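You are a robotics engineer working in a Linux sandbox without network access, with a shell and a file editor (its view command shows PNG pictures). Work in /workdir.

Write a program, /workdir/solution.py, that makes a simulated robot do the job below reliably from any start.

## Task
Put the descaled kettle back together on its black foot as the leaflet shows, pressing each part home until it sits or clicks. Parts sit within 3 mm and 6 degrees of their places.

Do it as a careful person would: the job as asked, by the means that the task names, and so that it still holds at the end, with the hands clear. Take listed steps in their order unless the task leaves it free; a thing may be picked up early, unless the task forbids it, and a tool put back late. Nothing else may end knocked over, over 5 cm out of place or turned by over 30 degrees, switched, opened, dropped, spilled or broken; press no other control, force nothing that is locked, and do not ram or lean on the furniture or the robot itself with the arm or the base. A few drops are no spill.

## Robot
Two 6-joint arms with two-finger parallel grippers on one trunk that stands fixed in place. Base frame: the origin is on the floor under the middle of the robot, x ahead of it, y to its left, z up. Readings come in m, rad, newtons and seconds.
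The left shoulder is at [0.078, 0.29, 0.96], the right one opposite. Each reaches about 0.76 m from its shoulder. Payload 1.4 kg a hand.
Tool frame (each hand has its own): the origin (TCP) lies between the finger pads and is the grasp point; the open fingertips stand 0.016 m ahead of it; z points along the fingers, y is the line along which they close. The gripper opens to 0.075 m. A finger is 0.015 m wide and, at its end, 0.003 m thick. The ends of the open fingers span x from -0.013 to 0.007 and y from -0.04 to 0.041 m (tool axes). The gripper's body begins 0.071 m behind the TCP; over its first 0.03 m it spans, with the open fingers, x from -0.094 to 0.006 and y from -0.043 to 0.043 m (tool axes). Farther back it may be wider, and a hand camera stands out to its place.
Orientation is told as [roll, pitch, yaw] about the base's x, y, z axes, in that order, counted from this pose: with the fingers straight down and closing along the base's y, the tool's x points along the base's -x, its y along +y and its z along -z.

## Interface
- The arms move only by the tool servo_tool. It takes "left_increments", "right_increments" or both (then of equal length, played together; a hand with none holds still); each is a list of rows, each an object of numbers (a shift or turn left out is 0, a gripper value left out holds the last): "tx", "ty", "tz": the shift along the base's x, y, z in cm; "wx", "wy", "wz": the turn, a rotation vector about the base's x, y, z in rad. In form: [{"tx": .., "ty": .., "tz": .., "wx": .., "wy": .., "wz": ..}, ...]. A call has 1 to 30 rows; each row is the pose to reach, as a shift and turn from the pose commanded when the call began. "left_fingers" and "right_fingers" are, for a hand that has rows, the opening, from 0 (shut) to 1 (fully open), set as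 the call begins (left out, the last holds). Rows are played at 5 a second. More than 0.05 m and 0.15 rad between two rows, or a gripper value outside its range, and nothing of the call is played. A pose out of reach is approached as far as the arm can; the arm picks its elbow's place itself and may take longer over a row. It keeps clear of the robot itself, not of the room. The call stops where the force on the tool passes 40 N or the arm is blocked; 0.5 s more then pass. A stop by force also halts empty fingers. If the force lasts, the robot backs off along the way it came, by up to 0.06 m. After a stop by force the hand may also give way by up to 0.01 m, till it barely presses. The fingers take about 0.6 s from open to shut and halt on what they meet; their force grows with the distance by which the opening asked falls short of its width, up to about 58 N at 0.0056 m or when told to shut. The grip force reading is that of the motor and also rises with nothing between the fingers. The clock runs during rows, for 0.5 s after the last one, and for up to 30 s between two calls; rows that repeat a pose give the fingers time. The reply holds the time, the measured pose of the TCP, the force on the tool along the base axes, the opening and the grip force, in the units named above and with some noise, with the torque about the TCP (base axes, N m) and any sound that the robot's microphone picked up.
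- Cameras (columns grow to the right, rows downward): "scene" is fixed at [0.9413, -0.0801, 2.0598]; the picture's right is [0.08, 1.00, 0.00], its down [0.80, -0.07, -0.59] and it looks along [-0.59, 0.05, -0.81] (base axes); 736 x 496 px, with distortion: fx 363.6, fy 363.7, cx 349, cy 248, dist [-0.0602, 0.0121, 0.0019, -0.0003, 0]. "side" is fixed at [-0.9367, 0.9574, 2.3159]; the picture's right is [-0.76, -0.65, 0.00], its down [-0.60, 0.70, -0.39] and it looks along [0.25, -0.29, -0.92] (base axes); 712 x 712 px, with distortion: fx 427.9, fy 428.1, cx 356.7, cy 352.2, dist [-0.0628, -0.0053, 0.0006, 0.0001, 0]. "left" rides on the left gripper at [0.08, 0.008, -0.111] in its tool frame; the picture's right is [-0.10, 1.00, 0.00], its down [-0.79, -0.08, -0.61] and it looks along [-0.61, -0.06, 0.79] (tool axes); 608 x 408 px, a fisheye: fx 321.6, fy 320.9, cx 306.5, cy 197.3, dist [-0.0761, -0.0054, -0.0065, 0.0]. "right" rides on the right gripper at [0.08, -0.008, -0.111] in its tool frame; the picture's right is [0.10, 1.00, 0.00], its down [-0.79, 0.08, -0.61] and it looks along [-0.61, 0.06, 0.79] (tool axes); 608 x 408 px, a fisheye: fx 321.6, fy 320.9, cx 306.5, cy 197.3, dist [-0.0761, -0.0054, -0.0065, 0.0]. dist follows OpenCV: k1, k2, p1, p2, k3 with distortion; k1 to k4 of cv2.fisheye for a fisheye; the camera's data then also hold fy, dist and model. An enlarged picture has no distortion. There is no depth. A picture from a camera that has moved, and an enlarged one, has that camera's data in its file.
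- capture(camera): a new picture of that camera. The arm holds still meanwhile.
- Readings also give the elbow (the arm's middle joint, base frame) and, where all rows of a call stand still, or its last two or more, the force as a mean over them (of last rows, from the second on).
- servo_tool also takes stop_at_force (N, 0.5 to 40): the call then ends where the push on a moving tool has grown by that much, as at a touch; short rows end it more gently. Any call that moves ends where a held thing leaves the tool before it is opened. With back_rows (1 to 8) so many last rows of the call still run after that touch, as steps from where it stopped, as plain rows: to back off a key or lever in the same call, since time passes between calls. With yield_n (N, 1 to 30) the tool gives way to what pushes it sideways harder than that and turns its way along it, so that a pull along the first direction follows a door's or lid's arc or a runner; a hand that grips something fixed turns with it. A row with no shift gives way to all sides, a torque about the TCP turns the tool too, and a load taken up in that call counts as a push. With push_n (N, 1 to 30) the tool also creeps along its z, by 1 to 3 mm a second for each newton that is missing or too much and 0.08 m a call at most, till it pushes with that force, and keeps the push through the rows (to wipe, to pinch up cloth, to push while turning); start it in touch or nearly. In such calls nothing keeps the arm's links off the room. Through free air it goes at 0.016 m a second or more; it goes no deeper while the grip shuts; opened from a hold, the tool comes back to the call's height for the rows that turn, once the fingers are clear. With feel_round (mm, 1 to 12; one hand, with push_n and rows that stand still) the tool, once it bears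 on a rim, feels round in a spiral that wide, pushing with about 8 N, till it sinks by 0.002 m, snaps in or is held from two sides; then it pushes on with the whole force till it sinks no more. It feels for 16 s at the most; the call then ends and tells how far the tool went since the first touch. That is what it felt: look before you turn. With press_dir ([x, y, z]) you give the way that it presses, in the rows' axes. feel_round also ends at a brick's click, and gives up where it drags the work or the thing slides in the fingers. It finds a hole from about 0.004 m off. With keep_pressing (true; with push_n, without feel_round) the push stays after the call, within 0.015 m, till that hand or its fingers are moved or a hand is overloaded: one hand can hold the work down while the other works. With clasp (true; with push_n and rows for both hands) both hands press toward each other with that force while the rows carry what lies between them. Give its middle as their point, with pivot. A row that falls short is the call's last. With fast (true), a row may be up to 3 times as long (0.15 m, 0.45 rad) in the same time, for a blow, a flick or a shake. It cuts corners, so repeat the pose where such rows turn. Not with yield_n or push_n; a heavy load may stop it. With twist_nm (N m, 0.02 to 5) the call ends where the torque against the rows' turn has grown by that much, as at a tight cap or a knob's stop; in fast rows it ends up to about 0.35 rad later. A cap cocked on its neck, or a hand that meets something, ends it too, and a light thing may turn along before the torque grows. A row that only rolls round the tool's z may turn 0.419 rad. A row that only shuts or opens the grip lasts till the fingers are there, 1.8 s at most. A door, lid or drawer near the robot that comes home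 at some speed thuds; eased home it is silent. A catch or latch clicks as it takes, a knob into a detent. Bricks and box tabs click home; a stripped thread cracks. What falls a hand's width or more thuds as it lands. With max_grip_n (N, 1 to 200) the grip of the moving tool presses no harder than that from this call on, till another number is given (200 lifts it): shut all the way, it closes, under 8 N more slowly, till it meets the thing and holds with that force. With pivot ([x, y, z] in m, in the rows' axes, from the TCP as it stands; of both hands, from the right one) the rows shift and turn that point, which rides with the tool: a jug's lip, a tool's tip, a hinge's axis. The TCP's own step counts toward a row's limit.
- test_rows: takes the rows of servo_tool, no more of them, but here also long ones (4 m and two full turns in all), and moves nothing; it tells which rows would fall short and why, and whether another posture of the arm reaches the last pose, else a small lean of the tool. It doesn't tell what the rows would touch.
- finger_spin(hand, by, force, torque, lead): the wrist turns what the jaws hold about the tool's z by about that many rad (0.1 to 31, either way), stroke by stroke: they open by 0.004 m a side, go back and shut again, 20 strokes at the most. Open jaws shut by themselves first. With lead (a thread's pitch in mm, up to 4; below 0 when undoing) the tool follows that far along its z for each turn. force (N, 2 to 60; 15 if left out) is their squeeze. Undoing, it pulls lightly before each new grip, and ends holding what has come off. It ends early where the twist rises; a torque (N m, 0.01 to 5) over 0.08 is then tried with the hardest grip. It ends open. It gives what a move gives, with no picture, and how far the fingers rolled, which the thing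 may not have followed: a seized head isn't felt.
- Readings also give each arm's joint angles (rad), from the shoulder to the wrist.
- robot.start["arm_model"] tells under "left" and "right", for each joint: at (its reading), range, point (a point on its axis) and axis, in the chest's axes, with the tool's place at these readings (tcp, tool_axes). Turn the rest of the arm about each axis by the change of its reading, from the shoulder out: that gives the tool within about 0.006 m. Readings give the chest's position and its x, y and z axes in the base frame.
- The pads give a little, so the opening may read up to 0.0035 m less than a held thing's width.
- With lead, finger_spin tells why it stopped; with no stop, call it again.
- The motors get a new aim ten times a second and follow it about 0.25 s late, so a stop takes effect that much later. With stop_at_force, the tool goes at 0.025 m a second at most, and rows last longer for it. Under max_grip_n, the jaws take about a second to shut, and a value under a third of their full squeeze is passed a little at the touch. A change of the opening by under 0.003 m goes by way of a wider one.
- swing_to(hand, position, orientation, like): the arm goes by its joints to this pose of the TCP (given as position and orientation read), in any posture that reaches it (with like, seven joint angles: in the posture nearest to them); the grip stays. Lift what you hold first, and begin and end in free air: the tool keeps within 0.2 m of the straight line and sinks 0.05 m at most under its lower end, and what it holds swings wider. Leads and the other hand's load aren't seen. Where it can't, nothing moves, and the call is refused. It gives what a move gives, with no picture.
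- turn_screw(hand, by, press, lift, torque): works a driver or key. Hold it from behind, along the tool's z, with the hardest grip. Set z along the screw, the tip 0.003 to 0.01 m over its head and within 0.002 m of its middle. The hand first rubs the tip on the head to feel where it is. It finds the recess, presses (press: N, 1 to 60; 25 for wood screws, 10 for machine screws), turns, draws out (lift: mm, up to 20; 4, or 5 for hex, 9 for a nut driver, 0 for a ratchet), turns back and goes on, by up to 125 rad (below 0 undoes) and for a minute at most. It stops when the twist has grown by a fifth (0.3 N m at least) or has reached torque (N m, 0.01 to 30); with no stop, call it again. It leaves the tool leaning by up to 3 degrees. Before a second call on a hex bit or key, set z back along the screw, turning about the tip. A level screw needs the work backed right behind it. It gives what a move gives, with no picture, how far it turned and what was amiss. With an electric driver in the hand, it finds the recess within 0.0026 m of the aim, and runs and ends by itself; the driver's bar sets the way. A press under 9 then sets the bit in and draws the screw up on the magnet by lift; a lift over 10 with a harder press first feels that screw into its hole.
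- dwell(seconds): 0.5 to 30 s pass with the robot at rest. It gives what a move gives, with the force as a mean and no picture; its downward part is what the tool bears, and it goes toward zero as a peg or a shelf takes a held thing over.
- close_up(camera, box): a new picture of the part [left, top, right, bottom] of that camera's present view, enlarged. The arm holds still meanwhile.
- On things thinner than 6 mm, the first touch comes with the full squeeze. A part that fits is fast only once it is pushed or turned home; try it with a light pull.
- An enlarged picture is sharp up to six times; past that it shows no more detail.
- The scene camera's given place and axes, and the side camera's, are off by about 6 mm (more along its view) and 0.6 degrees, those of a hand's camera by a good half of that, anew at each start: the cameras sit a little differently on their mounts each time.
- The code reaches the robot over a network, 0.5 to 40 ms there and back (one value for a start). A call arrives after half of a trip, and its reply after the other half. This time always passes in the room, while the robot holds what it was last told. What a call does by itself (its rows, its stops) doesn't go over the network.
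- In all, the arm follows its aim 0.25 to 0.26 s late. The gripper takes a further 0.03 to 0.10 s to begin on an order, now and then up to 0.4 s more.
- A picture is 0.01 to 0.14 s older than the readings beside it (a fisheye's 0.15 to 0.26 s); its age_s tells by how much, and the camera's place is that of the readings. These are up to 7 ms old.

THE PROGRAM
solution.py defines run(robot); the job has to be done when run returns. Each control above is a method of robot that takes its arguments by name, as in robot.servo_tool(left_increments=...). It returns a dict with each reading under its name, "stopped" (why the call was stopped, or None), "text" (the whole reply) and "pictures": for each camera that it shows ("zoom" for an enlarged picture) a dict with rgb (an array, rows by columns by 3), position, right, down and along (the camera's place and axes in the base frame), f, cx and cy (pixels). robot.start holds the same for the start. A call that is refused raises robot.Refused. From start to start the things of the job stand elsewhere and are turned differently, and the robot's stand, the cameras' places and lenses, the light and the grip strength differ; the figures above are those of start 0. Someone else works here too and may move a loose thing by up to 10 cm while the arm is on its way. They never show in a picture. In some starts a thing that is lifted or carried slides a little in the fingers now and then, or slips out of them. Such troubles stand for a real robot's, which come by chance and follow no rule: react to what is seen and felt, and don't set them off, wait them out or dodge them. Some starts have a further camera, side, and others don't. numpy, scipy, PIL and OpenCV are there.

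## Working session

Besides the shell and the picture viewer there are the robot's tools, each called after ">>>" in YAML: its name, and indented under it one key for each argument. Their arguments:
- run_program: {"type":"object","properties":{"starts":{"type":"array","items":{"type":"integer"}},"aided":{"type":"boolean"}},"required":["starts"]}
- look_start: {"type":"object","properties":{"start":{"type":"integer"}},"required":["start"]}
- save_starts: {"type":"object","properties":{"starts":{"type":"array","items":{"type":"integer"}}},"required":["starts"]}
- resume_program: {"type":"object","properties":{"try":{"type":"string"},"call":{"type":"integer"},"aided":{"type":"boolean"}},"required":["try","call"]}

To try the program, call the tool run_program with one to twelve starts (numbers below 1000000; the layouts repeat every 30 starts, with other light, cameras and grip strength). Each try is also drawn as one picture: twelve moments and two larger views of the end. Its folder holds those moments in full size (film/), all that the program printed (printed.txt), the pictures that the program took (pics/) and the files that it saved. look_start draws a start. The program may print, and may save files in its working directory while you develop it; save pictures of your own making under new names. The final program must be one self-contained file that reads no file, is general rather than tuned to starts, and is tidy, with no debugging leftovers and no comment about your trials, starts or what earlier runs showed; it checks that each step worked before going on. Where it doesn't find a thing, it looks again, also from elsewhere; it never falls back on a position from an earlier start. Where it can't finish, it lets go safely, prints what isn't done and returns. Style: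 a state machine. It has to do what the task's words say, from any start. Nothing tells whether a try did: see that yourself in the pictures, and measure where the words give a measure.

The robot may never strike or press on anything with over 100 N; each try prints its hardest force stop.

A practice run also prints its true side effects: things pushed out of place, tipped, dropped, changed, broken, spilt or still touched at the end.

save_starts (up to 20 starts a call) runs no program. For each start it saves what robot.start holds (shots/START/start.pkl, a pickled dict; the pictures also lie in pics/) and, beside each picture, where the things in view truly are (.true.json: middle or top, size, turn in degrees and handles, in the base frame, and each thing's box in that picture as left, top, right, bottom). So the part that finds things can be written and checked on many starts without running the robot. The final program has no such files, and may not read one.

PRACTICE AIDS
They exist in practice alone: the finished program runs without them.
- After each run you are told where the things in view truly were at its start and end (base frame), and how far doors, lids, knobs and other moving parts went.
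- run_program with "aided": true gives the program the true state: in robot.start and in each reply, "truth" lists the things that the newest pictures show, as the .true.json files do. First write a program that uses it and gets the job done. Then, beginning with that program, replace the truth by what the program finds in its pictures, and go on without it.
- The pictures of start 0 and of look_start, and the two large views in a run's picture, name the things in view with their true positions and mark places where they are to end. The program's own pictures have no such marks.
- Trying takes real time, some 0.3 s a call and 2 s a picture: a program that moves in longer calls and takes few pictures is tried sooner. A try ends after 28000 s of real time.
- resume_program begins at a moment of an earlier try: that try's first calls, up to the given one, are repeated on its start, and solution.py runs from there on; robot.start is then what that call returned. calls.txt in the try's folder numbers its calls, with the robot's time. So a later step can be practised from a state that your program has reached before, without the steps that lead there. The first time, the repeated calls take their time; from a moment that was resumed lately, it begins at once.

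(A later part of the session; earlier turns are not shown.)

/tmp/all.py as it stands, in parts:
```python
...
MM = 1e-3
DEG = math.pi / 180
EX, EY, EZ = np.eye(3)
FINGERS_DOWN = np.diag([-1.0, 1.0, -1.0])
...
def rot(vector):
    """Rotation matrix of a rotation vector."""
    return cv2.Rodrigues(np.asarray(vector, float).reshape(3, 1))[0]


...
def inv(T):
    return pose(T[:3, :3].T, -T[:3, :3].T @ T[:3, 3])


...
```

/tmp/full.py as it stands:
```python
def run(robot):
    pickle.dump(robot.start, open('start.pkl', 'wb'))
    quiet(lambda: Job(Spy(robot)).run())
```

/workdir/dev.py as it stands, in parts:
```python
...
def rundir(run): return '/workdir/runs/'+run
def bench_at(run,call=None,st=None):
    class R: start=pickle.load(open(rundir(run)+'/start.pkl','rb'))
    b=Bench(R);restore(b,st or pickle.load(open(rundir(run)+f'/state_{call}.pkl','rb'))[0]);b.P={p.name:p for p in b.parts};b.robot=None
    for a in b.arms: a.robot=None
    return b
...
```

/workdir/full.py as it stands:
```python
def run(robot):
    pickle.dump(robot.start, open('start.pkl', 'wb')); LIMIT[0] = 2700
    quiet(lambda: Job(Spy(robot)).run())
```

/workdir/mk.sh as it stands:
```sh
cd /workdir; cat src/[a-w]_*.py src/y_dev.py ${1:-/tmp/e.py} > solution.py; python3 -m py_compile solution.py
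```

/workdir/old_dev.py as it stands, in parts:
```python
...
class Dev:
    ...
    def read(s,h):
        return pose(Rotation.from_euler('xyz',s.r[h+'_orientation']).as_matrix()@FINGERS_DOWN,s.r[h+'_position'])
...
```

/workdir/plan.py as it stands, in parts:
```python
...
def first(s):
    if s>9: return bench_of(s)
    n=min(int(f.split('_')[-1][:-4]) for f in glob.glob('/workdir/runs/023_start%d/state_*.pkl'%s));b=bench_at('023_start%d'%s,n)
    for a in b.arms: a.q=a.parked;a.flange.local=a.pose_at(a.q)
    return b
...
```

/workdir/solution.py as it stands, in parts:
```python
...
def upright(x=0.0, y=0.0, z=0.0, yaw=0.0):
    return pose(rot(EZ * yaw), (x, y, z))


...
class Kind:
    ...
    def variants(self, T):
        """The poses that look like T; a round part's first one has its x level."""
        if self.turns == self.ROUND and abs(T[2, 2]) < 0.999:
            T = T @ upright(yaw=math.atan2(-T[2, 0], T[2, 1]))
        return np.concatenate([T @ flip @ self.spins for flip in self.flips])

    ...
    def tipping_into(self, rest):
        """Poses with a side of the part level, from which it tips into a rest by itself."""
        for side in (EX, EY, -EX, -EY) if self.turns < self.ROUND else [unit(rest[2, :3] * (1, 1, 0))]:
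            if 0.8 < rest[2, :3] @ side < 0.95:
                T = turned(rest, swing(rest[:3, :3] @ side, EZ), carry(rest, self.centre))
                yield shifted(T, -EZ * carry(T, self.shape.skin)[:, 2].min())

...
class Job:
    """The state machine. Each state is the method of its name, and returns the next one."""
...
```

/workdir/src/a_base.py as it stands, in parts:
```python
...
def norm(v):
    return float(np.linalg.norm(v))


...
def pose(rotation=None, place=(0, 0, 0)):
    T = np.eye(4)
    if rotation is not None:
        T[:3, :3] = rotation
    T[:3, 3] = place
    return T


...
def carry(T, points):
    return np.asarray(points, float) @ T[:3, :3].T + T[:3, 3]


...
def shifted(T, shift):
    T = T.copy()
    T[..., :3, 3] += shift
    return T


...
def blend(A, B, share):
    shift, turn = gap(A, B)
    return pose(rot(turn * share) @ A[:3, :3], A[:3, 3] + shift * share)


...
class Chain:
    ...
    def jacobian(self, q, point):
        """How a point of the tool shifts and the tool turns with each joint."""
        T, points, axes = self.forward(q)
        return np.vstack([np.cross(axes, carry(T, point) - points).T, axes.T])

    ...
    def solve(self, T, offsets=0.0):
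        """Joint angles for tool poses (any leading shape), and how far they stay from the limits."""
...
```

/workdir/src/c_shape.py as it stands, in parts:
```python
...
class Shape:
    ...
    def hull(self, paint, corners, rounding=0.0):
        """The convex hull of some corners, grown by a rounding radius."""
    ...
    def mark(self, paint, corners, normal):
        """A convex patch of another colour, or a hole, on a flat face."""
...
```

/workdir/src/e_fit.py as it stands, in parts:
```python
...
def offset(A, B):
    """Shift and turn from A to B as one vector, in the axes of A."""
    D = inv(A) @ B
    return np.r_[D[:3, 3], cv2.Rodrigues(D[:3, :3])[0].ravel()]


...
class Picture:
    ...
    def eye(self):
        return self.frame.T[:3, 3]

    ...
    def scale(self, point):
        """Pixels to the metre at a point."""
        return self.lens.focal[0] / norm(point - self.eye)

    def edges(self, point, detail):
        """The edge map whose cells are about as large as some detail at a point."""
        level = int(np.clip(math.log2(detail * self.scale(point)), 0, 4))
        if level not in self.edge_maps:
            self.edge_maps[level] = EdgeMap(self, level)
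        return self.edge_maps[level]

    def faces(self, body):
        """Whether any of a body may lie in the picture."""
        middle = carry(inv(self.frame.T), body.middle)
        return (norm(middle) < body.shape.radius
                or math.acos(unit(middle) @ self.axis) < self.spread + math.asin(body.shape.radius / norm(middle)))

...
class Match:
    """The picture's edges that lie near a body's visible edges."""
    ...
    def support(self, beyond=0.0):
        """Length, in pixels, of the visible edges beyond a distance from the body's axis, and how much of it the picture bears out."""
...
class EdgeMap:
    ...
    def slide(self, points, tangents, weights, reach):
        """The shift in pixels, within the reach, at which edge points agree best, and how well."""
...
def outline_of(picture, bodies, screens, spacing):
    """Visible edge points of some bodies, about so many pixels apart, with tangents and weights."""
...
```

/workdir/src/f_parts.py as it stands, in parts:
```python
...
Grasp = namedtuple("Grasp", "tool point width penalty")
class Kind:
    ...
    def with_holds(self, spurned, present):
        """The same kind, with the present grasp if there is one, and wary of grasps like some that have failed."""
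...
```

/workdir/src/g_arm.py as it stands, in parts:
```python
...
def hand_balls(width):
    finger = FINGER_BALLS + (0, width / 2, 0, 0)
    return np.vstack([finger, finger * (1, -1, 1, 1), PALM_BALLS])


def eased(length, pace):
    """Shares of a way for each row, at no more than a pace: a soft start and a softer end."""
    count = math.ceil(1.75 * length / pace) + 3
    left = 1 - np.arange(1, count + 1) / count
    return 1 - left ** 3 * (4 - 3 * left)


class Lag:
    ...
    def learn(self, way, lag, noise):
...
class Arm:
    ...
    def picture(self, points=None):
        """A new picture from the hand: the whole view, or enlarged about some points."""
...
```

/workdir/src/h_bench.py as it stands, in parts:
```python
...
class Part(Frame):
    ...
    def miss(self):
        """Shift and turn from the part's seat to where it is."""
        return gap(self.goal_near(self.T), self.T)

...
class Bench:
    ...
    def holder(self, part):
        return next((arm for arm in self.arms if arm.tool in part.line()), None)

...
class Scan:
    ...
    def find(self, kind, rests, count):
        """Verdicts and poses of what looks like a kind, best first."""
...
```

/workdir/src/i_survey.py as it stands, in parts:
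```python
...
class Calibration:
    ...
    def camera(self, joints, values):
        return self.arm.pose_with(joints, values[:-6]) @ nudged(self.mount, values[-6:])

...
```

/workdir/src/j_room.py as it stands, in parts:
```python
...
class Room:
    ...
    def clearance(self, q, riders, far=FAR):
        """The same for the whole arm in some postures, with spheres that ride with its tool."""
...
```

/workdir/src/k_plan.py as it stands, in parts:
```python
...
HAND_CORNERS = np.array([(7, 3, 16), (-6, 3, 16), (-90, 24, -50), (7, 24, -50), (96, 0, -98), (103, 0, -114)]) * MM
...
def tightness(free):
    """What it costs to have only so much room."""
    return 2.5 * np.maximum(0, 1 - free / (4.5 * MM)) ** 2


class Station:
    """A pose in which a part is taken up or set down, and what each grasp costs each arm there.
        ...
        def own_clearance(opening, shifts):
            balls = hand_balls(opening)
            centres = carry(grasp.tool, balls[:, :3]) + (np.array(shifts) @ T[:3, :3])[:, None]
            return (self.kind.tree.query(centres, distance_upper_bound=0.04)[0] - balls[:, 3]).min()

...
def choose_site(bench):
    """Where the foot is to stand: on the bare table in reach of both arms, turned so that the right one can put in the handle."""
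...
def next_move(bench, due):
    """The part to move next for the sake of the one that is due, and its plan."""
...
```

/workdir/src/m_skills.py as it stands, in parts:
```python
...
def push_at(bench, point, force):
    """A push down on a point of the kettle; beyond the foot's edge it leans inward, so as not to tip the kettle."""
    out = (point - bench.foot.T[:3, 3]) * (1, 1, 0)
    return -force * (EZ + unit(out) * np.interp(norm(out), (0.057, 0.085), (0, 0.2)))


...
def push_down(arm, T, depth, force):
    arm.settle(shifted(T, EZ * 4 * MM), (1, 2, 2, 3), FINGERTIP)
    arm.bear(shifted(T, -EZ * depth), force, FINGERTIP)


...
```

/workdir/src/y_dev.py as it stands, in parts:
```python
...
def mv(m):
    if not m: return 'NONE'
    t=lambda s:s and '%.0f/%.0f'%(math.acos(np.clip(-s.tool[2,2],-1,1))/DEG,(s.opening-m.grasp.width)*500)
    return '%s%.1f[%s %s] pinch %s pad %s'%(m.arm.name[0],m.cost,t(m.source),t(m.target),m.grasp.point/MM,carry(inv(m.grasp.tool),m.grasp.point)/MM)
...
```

```bash
cd /workdir && cat > /tmp/fix.py <<'E'
import re,glob
def rs(k,old,new):
    f=glob.glob(f'/workdir/src/{k}_*.py')[0];s=open(f).read()
    pat=r'\s+'.join(map(re.escape,old.split()));m=list(re.finditer(pat,s));assert len(m)==1,(old,len(m))
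    open(f,'w').write(s[:m[0].start()]+new+s[m[0].end():])
E
PYTHONPATH=/tmp python3 - <<'E'
from fix import rs
rs('c','return core + outward * self.rounding[index, None], outward, outline, outline | (frontal & (self.kind[index] != self.OUTLINE))',
'''shown = outline | (frontal & (self.kind[index] != self.OUTLINE))
        return core + outward * self.rounding[index, None], outward, outline, shown''')
rs('e','Length, in pixels, of the visible edges beyond a distance from the body\'s axis, and how much of it the picture bears out.',"Length (pixels) of the visible edges beyond a radius of the body, and how much of it the picture bears out.")
rs('e','''return np.stack([cv2.GaussianBlur(strength * (np.maximum(np.cos(angle - 2 * math.pi * b / self.BINS), 0) ** 2 - 0.15), (0, 0), 0.7)
 for b in range(self.BINS)]).round().astype(np.int8)''','''shares = (np.maximum(np.cos(angle - 2 * math.pi * b / self.BINS), 0) ** 2 - 0.15 for b in range(self.BINS))
        return np.stack([cv2.GaussianBlur(strength * share, (0, 0), 0.7) for share in shares]).round().astype(np.int8)''')
rs('f','''shape.hull("black", [(x, side * y, z) for x in (62, 90.8) for y, z in ((8.7, 36), (16, 36), (16, 50), (11.5, 50), (8.7, 45))])''',
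'''wall = (8.7, 36), (16, 36), (16, 50), (11.5, 50), (8.7, 45)
        shape.hull("black", [(x, side * y, z) for x in (62, 90.8) for y, z in wall])''')
rs('f','deep, firm = [((-6, 2), 0.0)], [((-2, 2), 0.0), ((-1, 6), 0.0), ((-1, 8), 0.2), ((0, 9.5), 0.7), ((-5, 8), 0.8), ((0, 11), 1.6)]',
'''deep = [((-6, 2), 0.0)]
    firm = [((-2, 2), 0.0), ((-1, 6), 0.0), ((-1, 8), 0.2), ((0, 9.5), 0.7), ((-5, 8), 0.8), ((0, 11), 1.6)]''')
rs('g','''noise = np.hypot(0.002, 0.9 * MM * np.linalg.norm(np.linalg.pinv(self.chain.jacobian(self.q, np.zeros(3)))[:, :3], axis=1))
 self.lag.learn(np.where(np.abs(way) > 0.9, way, np.sign(moved) * (np.abs(moved) > 2 * noise)), read - self.read_joints, noise)''',
'''gearing = np.linalg.norm(np.linalg.pinv(self.chain.jacobian(self.q, np.zeros(3)))[:, :3], axis=1)
            noise = np.hypot(0.002, 0.9 * MM * gearing)
            way = np.where(np.abs(way) > 0.9, way, np.sign(moved) * (np.abs(moved) > 2 * noise))
            self.lag.learn(way, read - self.read_joints, noise)''')
rs('g','''path, margins = self.solve(np.array([blend(start, end, share) for share in eased(max(norm(shift), 0.2 * norm(turn)), pace)]))''',
'''shares = eased(max(norm(shift), 0.2 * norm(turn)), pace)
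        path, margins = self.solve(np.array([blend(start, end, share) for share in shares]))''')
rs('h','''screens, pictures = [screen for screen in screens if screen is not part], [picture for picture in pictures if picture.faces(part)]''',
'''screens = [screen for screen in screens if screen is not part]
    pictures = [picture for picture in pictures if picture.faces(part)]''')
rs('i','''return T, np.array([offset(T, self.camera(joints, self.values + step)) for step in np.eye(len(self.values)) * 1e-4]).T / 1e-4''',
'''steps = np.eye(len(self.values)) * 1e-4
        return T, np.array([offset(T, self.camera(joints, self.values + step)) for step in steps]).T / 1e-4''')
rs('i','''picture = arm.picture(carry(arm.tool.T, [(x, y, z) for x, z in ((-14, 22), (8, -40)) for y in (-45, 45)] * np.array(MM)))''','picture = arm.picture(carry(arm.tool.T, corners))')
rs('i','''camera, given = arm.camera, arm.camera.local''','''camera, given = arm.camera, arm.camera.local
        corners = np.array([(x, y, z) for x, z in ((-14, 22), (8, -40)) for y in (-45, 45)]) * MM''')
rs('k','''heights = ups[:, :, 3] + ups[:, :, 0] * HAND_CORNERS[:, 0] - np.abs(ups[:, :, 1]) * half + ups[:, :, 2] * HAND_CORNERS[:, 2]''',
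'''heights = ups[..., 3] + ups[..., 0] * HAND_CORNERS[:, 0] - np.abs(ups[..., 1]) * half + ups[..., 2] * HAND_CORNERS[:, 2]''')
rs('k','''return room.clearance(room.arm.solve(np.array([shifted(tool, shift) for shift in shifts]))[0], hand_balls(opening), 6 * MM).min()''',
'''joints, _ = room.arm.solve(np.array([shifted(tool, shift) for shift in shifts]))
            return room.clearance(joints, hand_balls(opening), 6 * MM).min()''')
rs('k','''if 0.3 * (rank + number) + tightness(carried) < best[0] and own_clearance(opening, shifts) > 0.5 * gap_ - 0.5 * MM:''',
'''if (0.3 * (rank + number) + tightness(carried) < best[0]
                        and own_clearance(opening, shifts) > 0.5 * gap_ - 0.5 * MM):''')
rs('k','''self.kind = part.kind.with_holds(part.spurned, holder and Grasp(inv(part.local), inv(part.local)[:3, 3], holder.width + MM, 3.0))''',
'''present = holder and Grasp(inv(part.local), inv(part.local)[:3, 3], holder.width + MM, 3.0)
        self.kind = part.kind.with_holds(part.spurned, present)''')
rs('k','''strain = (max(norm((spot - arm.chain.points[0])[:2]) - reach for arm, reach in zip(bench.arms, (0.38, 0.35))) / 0.06) ** 2''',
'''beyond = max(norm((spot - arm.chain.points[0])[:2]) - reach for arm, reach in zip(bench.arms, (0.38, 0.35)))
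            strain = (beyond / 0.06) ** 2''')
rs('l','''slid, _ = edges.slide(*outline_of(picture, bodies, self.bench.screens, 2 * edges.stride), self.CELL * picture.scale(middle))''',
'''outline = outline_of(picture, bodies, self.bench.screens, 2 * edges.stride)
        slid, _ = edges.slide(*outline, self.CELL * picture.scale(middle))''')
rs('m','Lower the part gently into the mouth of its seat; where it lands on the rim, sway it, then try a little to each side.','Lower the part gently into its seat; where it lands on the rim, sway it, then try a little to each side.')
rs('m','''push_down(arm, T, np.clip(part.miss()[0][2], 0, 0.02), push_at(bench, point, force) if other in arms else -force * EZ)''',
'''push = push_at(bench, point, force) if other in arms else -force * EZ
                push_down(arm, T, np.clip(part.miss()[0][2], 0, 0.02), push)''')
rs('m','''cost = abs(norm((moved.mean(0) - arm.chain.points[0])[:2]) - 0.38) - min(rooms[arm][1].coarse.query(moved)[0].min(), 0.03)''',
'''freedom = min(rooms[arm][1].coarse.query(moved)[0].min(), 0.03)
                cost = abs(norm((moved.mean(0) - arm.chain.points[0])[:2]) - 0.38) - freedom''')
rs('m','''length, found = np.sum([Match(picture, foot, self.bench.screens, 0.8 * MM).support(0.06) for picture in look.pictures], axis=0)''',
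'''matches = [Match(picture, foot, self.bench.screens, 0.8 * MM) for picture in look.pictures]
            length, found = np.sum([match.support(beyond=0.06) for match in matches], axis=0)''')
rs('n','''poses.append(pose(rot(EZ * azimuth) @ rot(EY * (elevation - 62) * DEG) @ FINGERS_DOWN, eye) @ pose(None, -arm.camera.local[:3, 3]))''',
'''turn = rot(EZ * azimuth) @ rot(EY * (elevation - 62) * DEG) @ FINGERS_DOWN
            poses.append(pose(turn, eye) @ pose(None, -arm.camera.local[:3, 3]))''')
rs('n','''for _, T in [found for scan in scans for found in scan.find(mark.kind, [shifted(mark.kind.rests[0], EZ * raised[2, 3])], 4)]:''',
'''rest = shifted(mark.kind.rests[0], EZ * raised[2, 3])
        for _, T in [found for scan in scans for found in scan.find(mark.kind, [rest], 4)]:''')
E
grep -n -A2 'detours = ' src/j_room.py; grep -n -B1 -A3 'lying, \*tipping' src/k_plan.py; grep -n -B3 -A1 'np.array(\[(x, y, z, r)' src/j_room.py; grep -n 'ups = ' src/k_plan.py;  grep -c 'present\b\|beyond\b' src/k_plan.py; grep -n 'shown' src/c_shape.py; sed -n '/^def quiet/,$p' src/y_dev.py | head -20; grep -n 'robot' src/y_dev.py
```

```text
64:        detours = [(max(level - first[2], 0) + max(level - last[2], 0) + (0 if aside is None else 0.02 + abs(aside)), level,
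65-                    aside)
66-                   for level in levels for aside in (None, 0, -0.06, 0.06, -0.12, 0.12)]
182-                        if room > 0.012:
183:                            lying, *tipping = [Station(self.then, kind, kind.variants(upright(*spot, yaw) @ way), 0.022,
184-                                                       self.TAKING)
185-                                               for way in [rest, *kind.tipping_into(rest)]]
186-                            cost = self.STOP_COST + shakiness + 2 * math.exp(-room / 0.012)
3-# ------------------------------------------------------ clearance and routes
4-
5-ROUGH_HAND = np.vstack([PALM_BALLS[:16:5] + (0, 0, 0, 0.02), PALM_BALLS[3:13:3] + (0, 0, 0, 0.02), PALM_BALLS[16:],
6:                        np.array([(x, y, z, r) for y in (-42, 0, 42)
7-                                  for x, z, r in ((-3, 0, 22), (-18, -35, 32), (-62, -52, 32))]) * MM])
31:        ups = np.tensordot(poses[:, 2], kind.tools, (1, 1))[..., None]
4
214:        shown = outline | (frontal & (self.kind[index] != self.OUTLINE))
215:        return core + outward * self.rounding[index, None], outward, outline, shown
def quiet(f):
    out = sys.stdout; sys.stdout = open('log.txt', 'w', buffering=1)
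    try: f()
    except TimeoutError: print('TIME')
    except Exception: print('!! CRASH', traceback.format_exc()[-700:])
    finally:
        sys.stdout = out; L = open('log.txt').read().split('\n')
        print('\n'.join([l[:150] for l in L if l.startswith('!!')][:14] + L[-2:]))

_verdict = verdict
def check_table(s, _f=Search.check_table):
    o = []
    def v(pics, p, sc): x = _verdict(pics, p, sc); o.append('%s %.0f/%.0f' % (p.kind.name[:4], 100 * x, 100 * p.last_sight[1])); return x
    globals()['verdict'] = v
    try: _f(s)
    finally: globals()['verdict'] = _verdict; print('  table', ' '.join(o))
Search.check_table = check_table
def start_number(robot):
    for f in glob.glob('/workdir/shots/*/start.pkl'):
        if np.allclose(pickle.load(open(f, 'rb'))['pictures']['scene']['position'], robot.start['pictures']['scene']['position'], atol=1e-3): return int(f.split('/')[-2])
44:    print('== %s  call %d  t %.0f cpu %.0f MB %d' % (tag, b.robot.n, b.robot.t, time.process_time(), resource.getrusage(0).ru_maxrss / 1024), flush=True)
45:    pickle.dump((state_of(b), more), open('state_%d.pkl' % b.robot.n, 'wb'))
46:def resume(robot, run, call):
47:    spy = Spy(robot, call); spy.start = pickle.load(open('/workdir/runs/%s/start.pkl' % run, 'rb'))
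51:def fresh(robot):
52:    pickle.dump(robot.start, open('start.pkl', 'wb'))
53:    return Bench(Spy(robot))
56:    _look(s, bench, arms, *a, **k); s.n = bench.robot.n; s.names = [x.name for x in arms]; s.state0 = state_of(bench); dump(s, [])
59:    pickle.dump(dict(pics=pics, before=s.state0, after=state_of(s.bench), bodies=[getattr(b, 'name', 'rack') for b in bodies], truth=s.bench.robot.truth), open('look_%04d.pkl' % s.n, 'wb'))
77:    print(p.name, mv(m), 'from', p.T[:3, 3], 'to', m.target.part[:3, 3], 'rise %.0f' % (m.target.rise / MM), 'call', b.robot.n, flush=True); _hinit(h, b, p, m)
106:            print('!!', j.bench.robot.n, e, '<', ' '.join(x.name for x in traceback.extract_tb(e.__traceback__)[1:]), flush=True); raise
113:    if sv.bench.site is not None or r[0] < .52: print('  search', part.name, len(scans), '%.2f' % r[0], r[1] is not None and (r[1][:3, 3], r[1][2, :3]), 'call', sv.bench.robot.n)
116:def job_from(robot, run, call):
117:    b, more = resume(robot, run, call); j = Job.__new__(Job); B = Bench.__new__; Bench_ = globals()['Bench']
118:    globals()['Bench'] = lambda r: b; j.__init__(b.robot); globals()['Bench'] = Bench_
138:def start_number(robot):
140:        if np.allclose(pickle.load(open(f, 'rb'))['pictures']['scene']['position'], robot.start['pictures']['scene']['position'], atol=1e-3): return int(f.split('/')[-2])
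```

```bash
cd /workdir && PYTHONPATH=/tmp python3 - <<'E'
from fix import rs
rs('k','heights = ups[..., 3] + ups[..., 0] * HAND_CORNERS[:, 0] - np.abs(ups[..., 1]) * half + ups[..., 2] * HAND_CORNERS[:, 2]',
'''heights = (ups[:, :, 3] + ups[:, :, 0] * HAND_CORNERS[:, 0] - np.abs(ups[:, :, 1]) * half
                   + ups[:, :, 2] * HAND_CORNERS[:, 2])''')
rs('j','''detours = [(max(level - first[2], 0) + max(level - last[2], 0) + (0 if aside is None else 0.02 + abs(aside)), level, aside)
 for level in levels''','''detours = [(max(level - first[2], 0) + max(level - last[2], 0) + (0 if aside is None else 0.02 + abs(aside)),
                    level, aside) for level in levels''')
rs('k','''lying, *tipping = [Station(self.then, kind, kind.variants(upright(*spot, yaw) @ way), 0.022, self.TAKING)
 for way in [rest, *kind.tipping_into(rest)]]''','''fallen = [upright(*spot, yaw) @ way for way in [rest, *kind.tipping_into(rest)]]
                            lying, *tipping = [Station(self.then, kind, kind.variants(T), 0.022, self.TAKING) for T in fallen]''')
E
grep -n 'present\b\|beyond\b\|fallen' src/k_plan.py; grep -n -B3 -A3 'joints, _ = room.arm' src/k_plan.py; sed -n 95,110p src/y_dev.py; cat > src/x_run.py <<'E'


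def run(robot):
    Job(robot).run()
E
cat > mkfinal.sh <<'E'
cd /workdir; cat src/[a-x]_*.py > solution.py; python3 -m py_compile solution.py
E
diff -r bak/src_pre34 src | grep '^[<>]' | wc -l; sh mk.sh full.py
```

```text
133:        present = holder and Grasp(inv(part.local), inv(part.local)[:3, 3], holder.width + MM, 3.0)
134:        self.kind = part.kind.with_holds(part.spurned, present)
184:                            fallen = [upright(*spot, yaw) @ way for way in [rest, *kind.tipping_into(rest)]]
185:                            lying, *tipping = [Station(self.then, kind, kind.variants(T), 0.022, self.TAKING) for T in fallen]
257:            beyond = max(norm((spot - arm.chain.points[0])[:2]) - reach for arm, reach in zip(bench.arms, (0.38, 0.35)))
258:            strain = (beyond / 0.06) ** 2
70-        tool, best = T @ grasp.tool, (np.inf, None)
71-
72-        def clearance(opening, shifts):
73:            joints, _ = room.arm.solve(np.array([shifted(tool, shift) for shift in shifts]))
74-            return room.clearance(joints, hand_balls(opening), 6 * MM).min()
75-
76-        def own_clearance(opening, shifts):
_sway = Arm.sway
def sway(a, T, *x):
    _sway(a, T, *x); print('  rub: Fz %.1f short %s' % (a.force[2], f1(gap(T, a.tool.T)[0] / MM)))
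Arm.sway = sway

def _wrap_state(name):
    f = getattr(Job, name)
    def g(j):
        if name in ('choose', 'put_in', 'press', 'mend', 'recover', 'inspect'): save(j.bench, name.upper() + ' ' + (j.bench.due.name if j.bench.due else ''), scene=j.surveyor.scene.local)
        try: return f(j)
        except Setback as e:
            print('!!', j.bench.robot.n, e, '<', ' '.join(x.name for x in traceback.extract_tb(e.__traceback__)[1:]), flush=True); raise
    setattr(Job, name, g)
for _s in State:
    if _s is not State.END: _wrap_state(_s.name.lower())
_search = Survey.search
150
```

```bash
cd /workdir && sed -i 's/        except Setback as e:\(\s*\)$/        except (Setback, ValueError, IndexError, cv2.error) as e:/' src/y_dev.py && sh mk.sh full.py && sed -n 104,106p src/y_dev.py && grep -n Refused src/y_dev.py; sed -n '/^class Spy/,/^def /p' src/y_dev.py | head -20; timeout 100 python3 - <<'E'
exec(open('/workdir/dev.py').read())
f=sorted(glob.glob(rundir('033_start70')+'/state_*.pkl'),key=lambda f:int(f.split('_')[-1][:-4]))[0]
b=bench_at('033_start70',int(f.split('_')[-1][:-4]));b.site=choose_site(b);p,pl=next_move(b,b.due);print(mv(pl.move))
E
df -h /workdir | tail -1
```

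```text
        try: return f(j)
        except (Setback, ValueError, IndexError, cv2.error) as e:
            print('!!', j.bench.robot.n, e, '<', ' '.join(x.name for x in traceback.extract_tb(e.__traceback__)[1:]), flush=True); raise
7:    def __init__(s, r, n=0): s.r = r; s.n = n; s.start = r.start; s.Refused = r.Refused; s.t = 0; s.truth = {}
class Spy:
    def __init__(s, r, n=0): s.r = r; s.n = n; s.start = r.start; s.Refused = r.Refused; s.t = 0; s.truth = {}
    def __getattr__(s, k):
        def f(**kw):
            s.n += 1
            o = getattr(s.r, k)(**kw)
            s.t = o.get('time_s', s.t)
            if s.t > LIMIT[0]: raise TimeoutError
            for t in o.get('truth') or []: s.truth[t['name']] = t
            if k != 'servo_tool' and 'heard' in o['text']: print('   [%d] %s (%s)' % (s.n, re.findall('heard.*', o['text'])[0], k))
            if k == 'servo_tool':
                extra = [l for l in o['text'].split('\n') if not l.startswith(('left_', 'right_', 'time_s', 'chest', 'truth')) and 'allow a turn' not in l]
                extra = ' | '.join(extra)
                if extra not in SEEN or o['stopped'] or 'heard' in extra or 'reach' in extra: print('   [%d] %s' % (s.n, extra[:300]))
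                SEEN.add(extra)
            return o
        return f
SEEN = set(); LIMIT = [1e9]
def frames_of(b):
r0.8[1/7 0/7]
/dev/vda        252G   18G   64G  23% /
```

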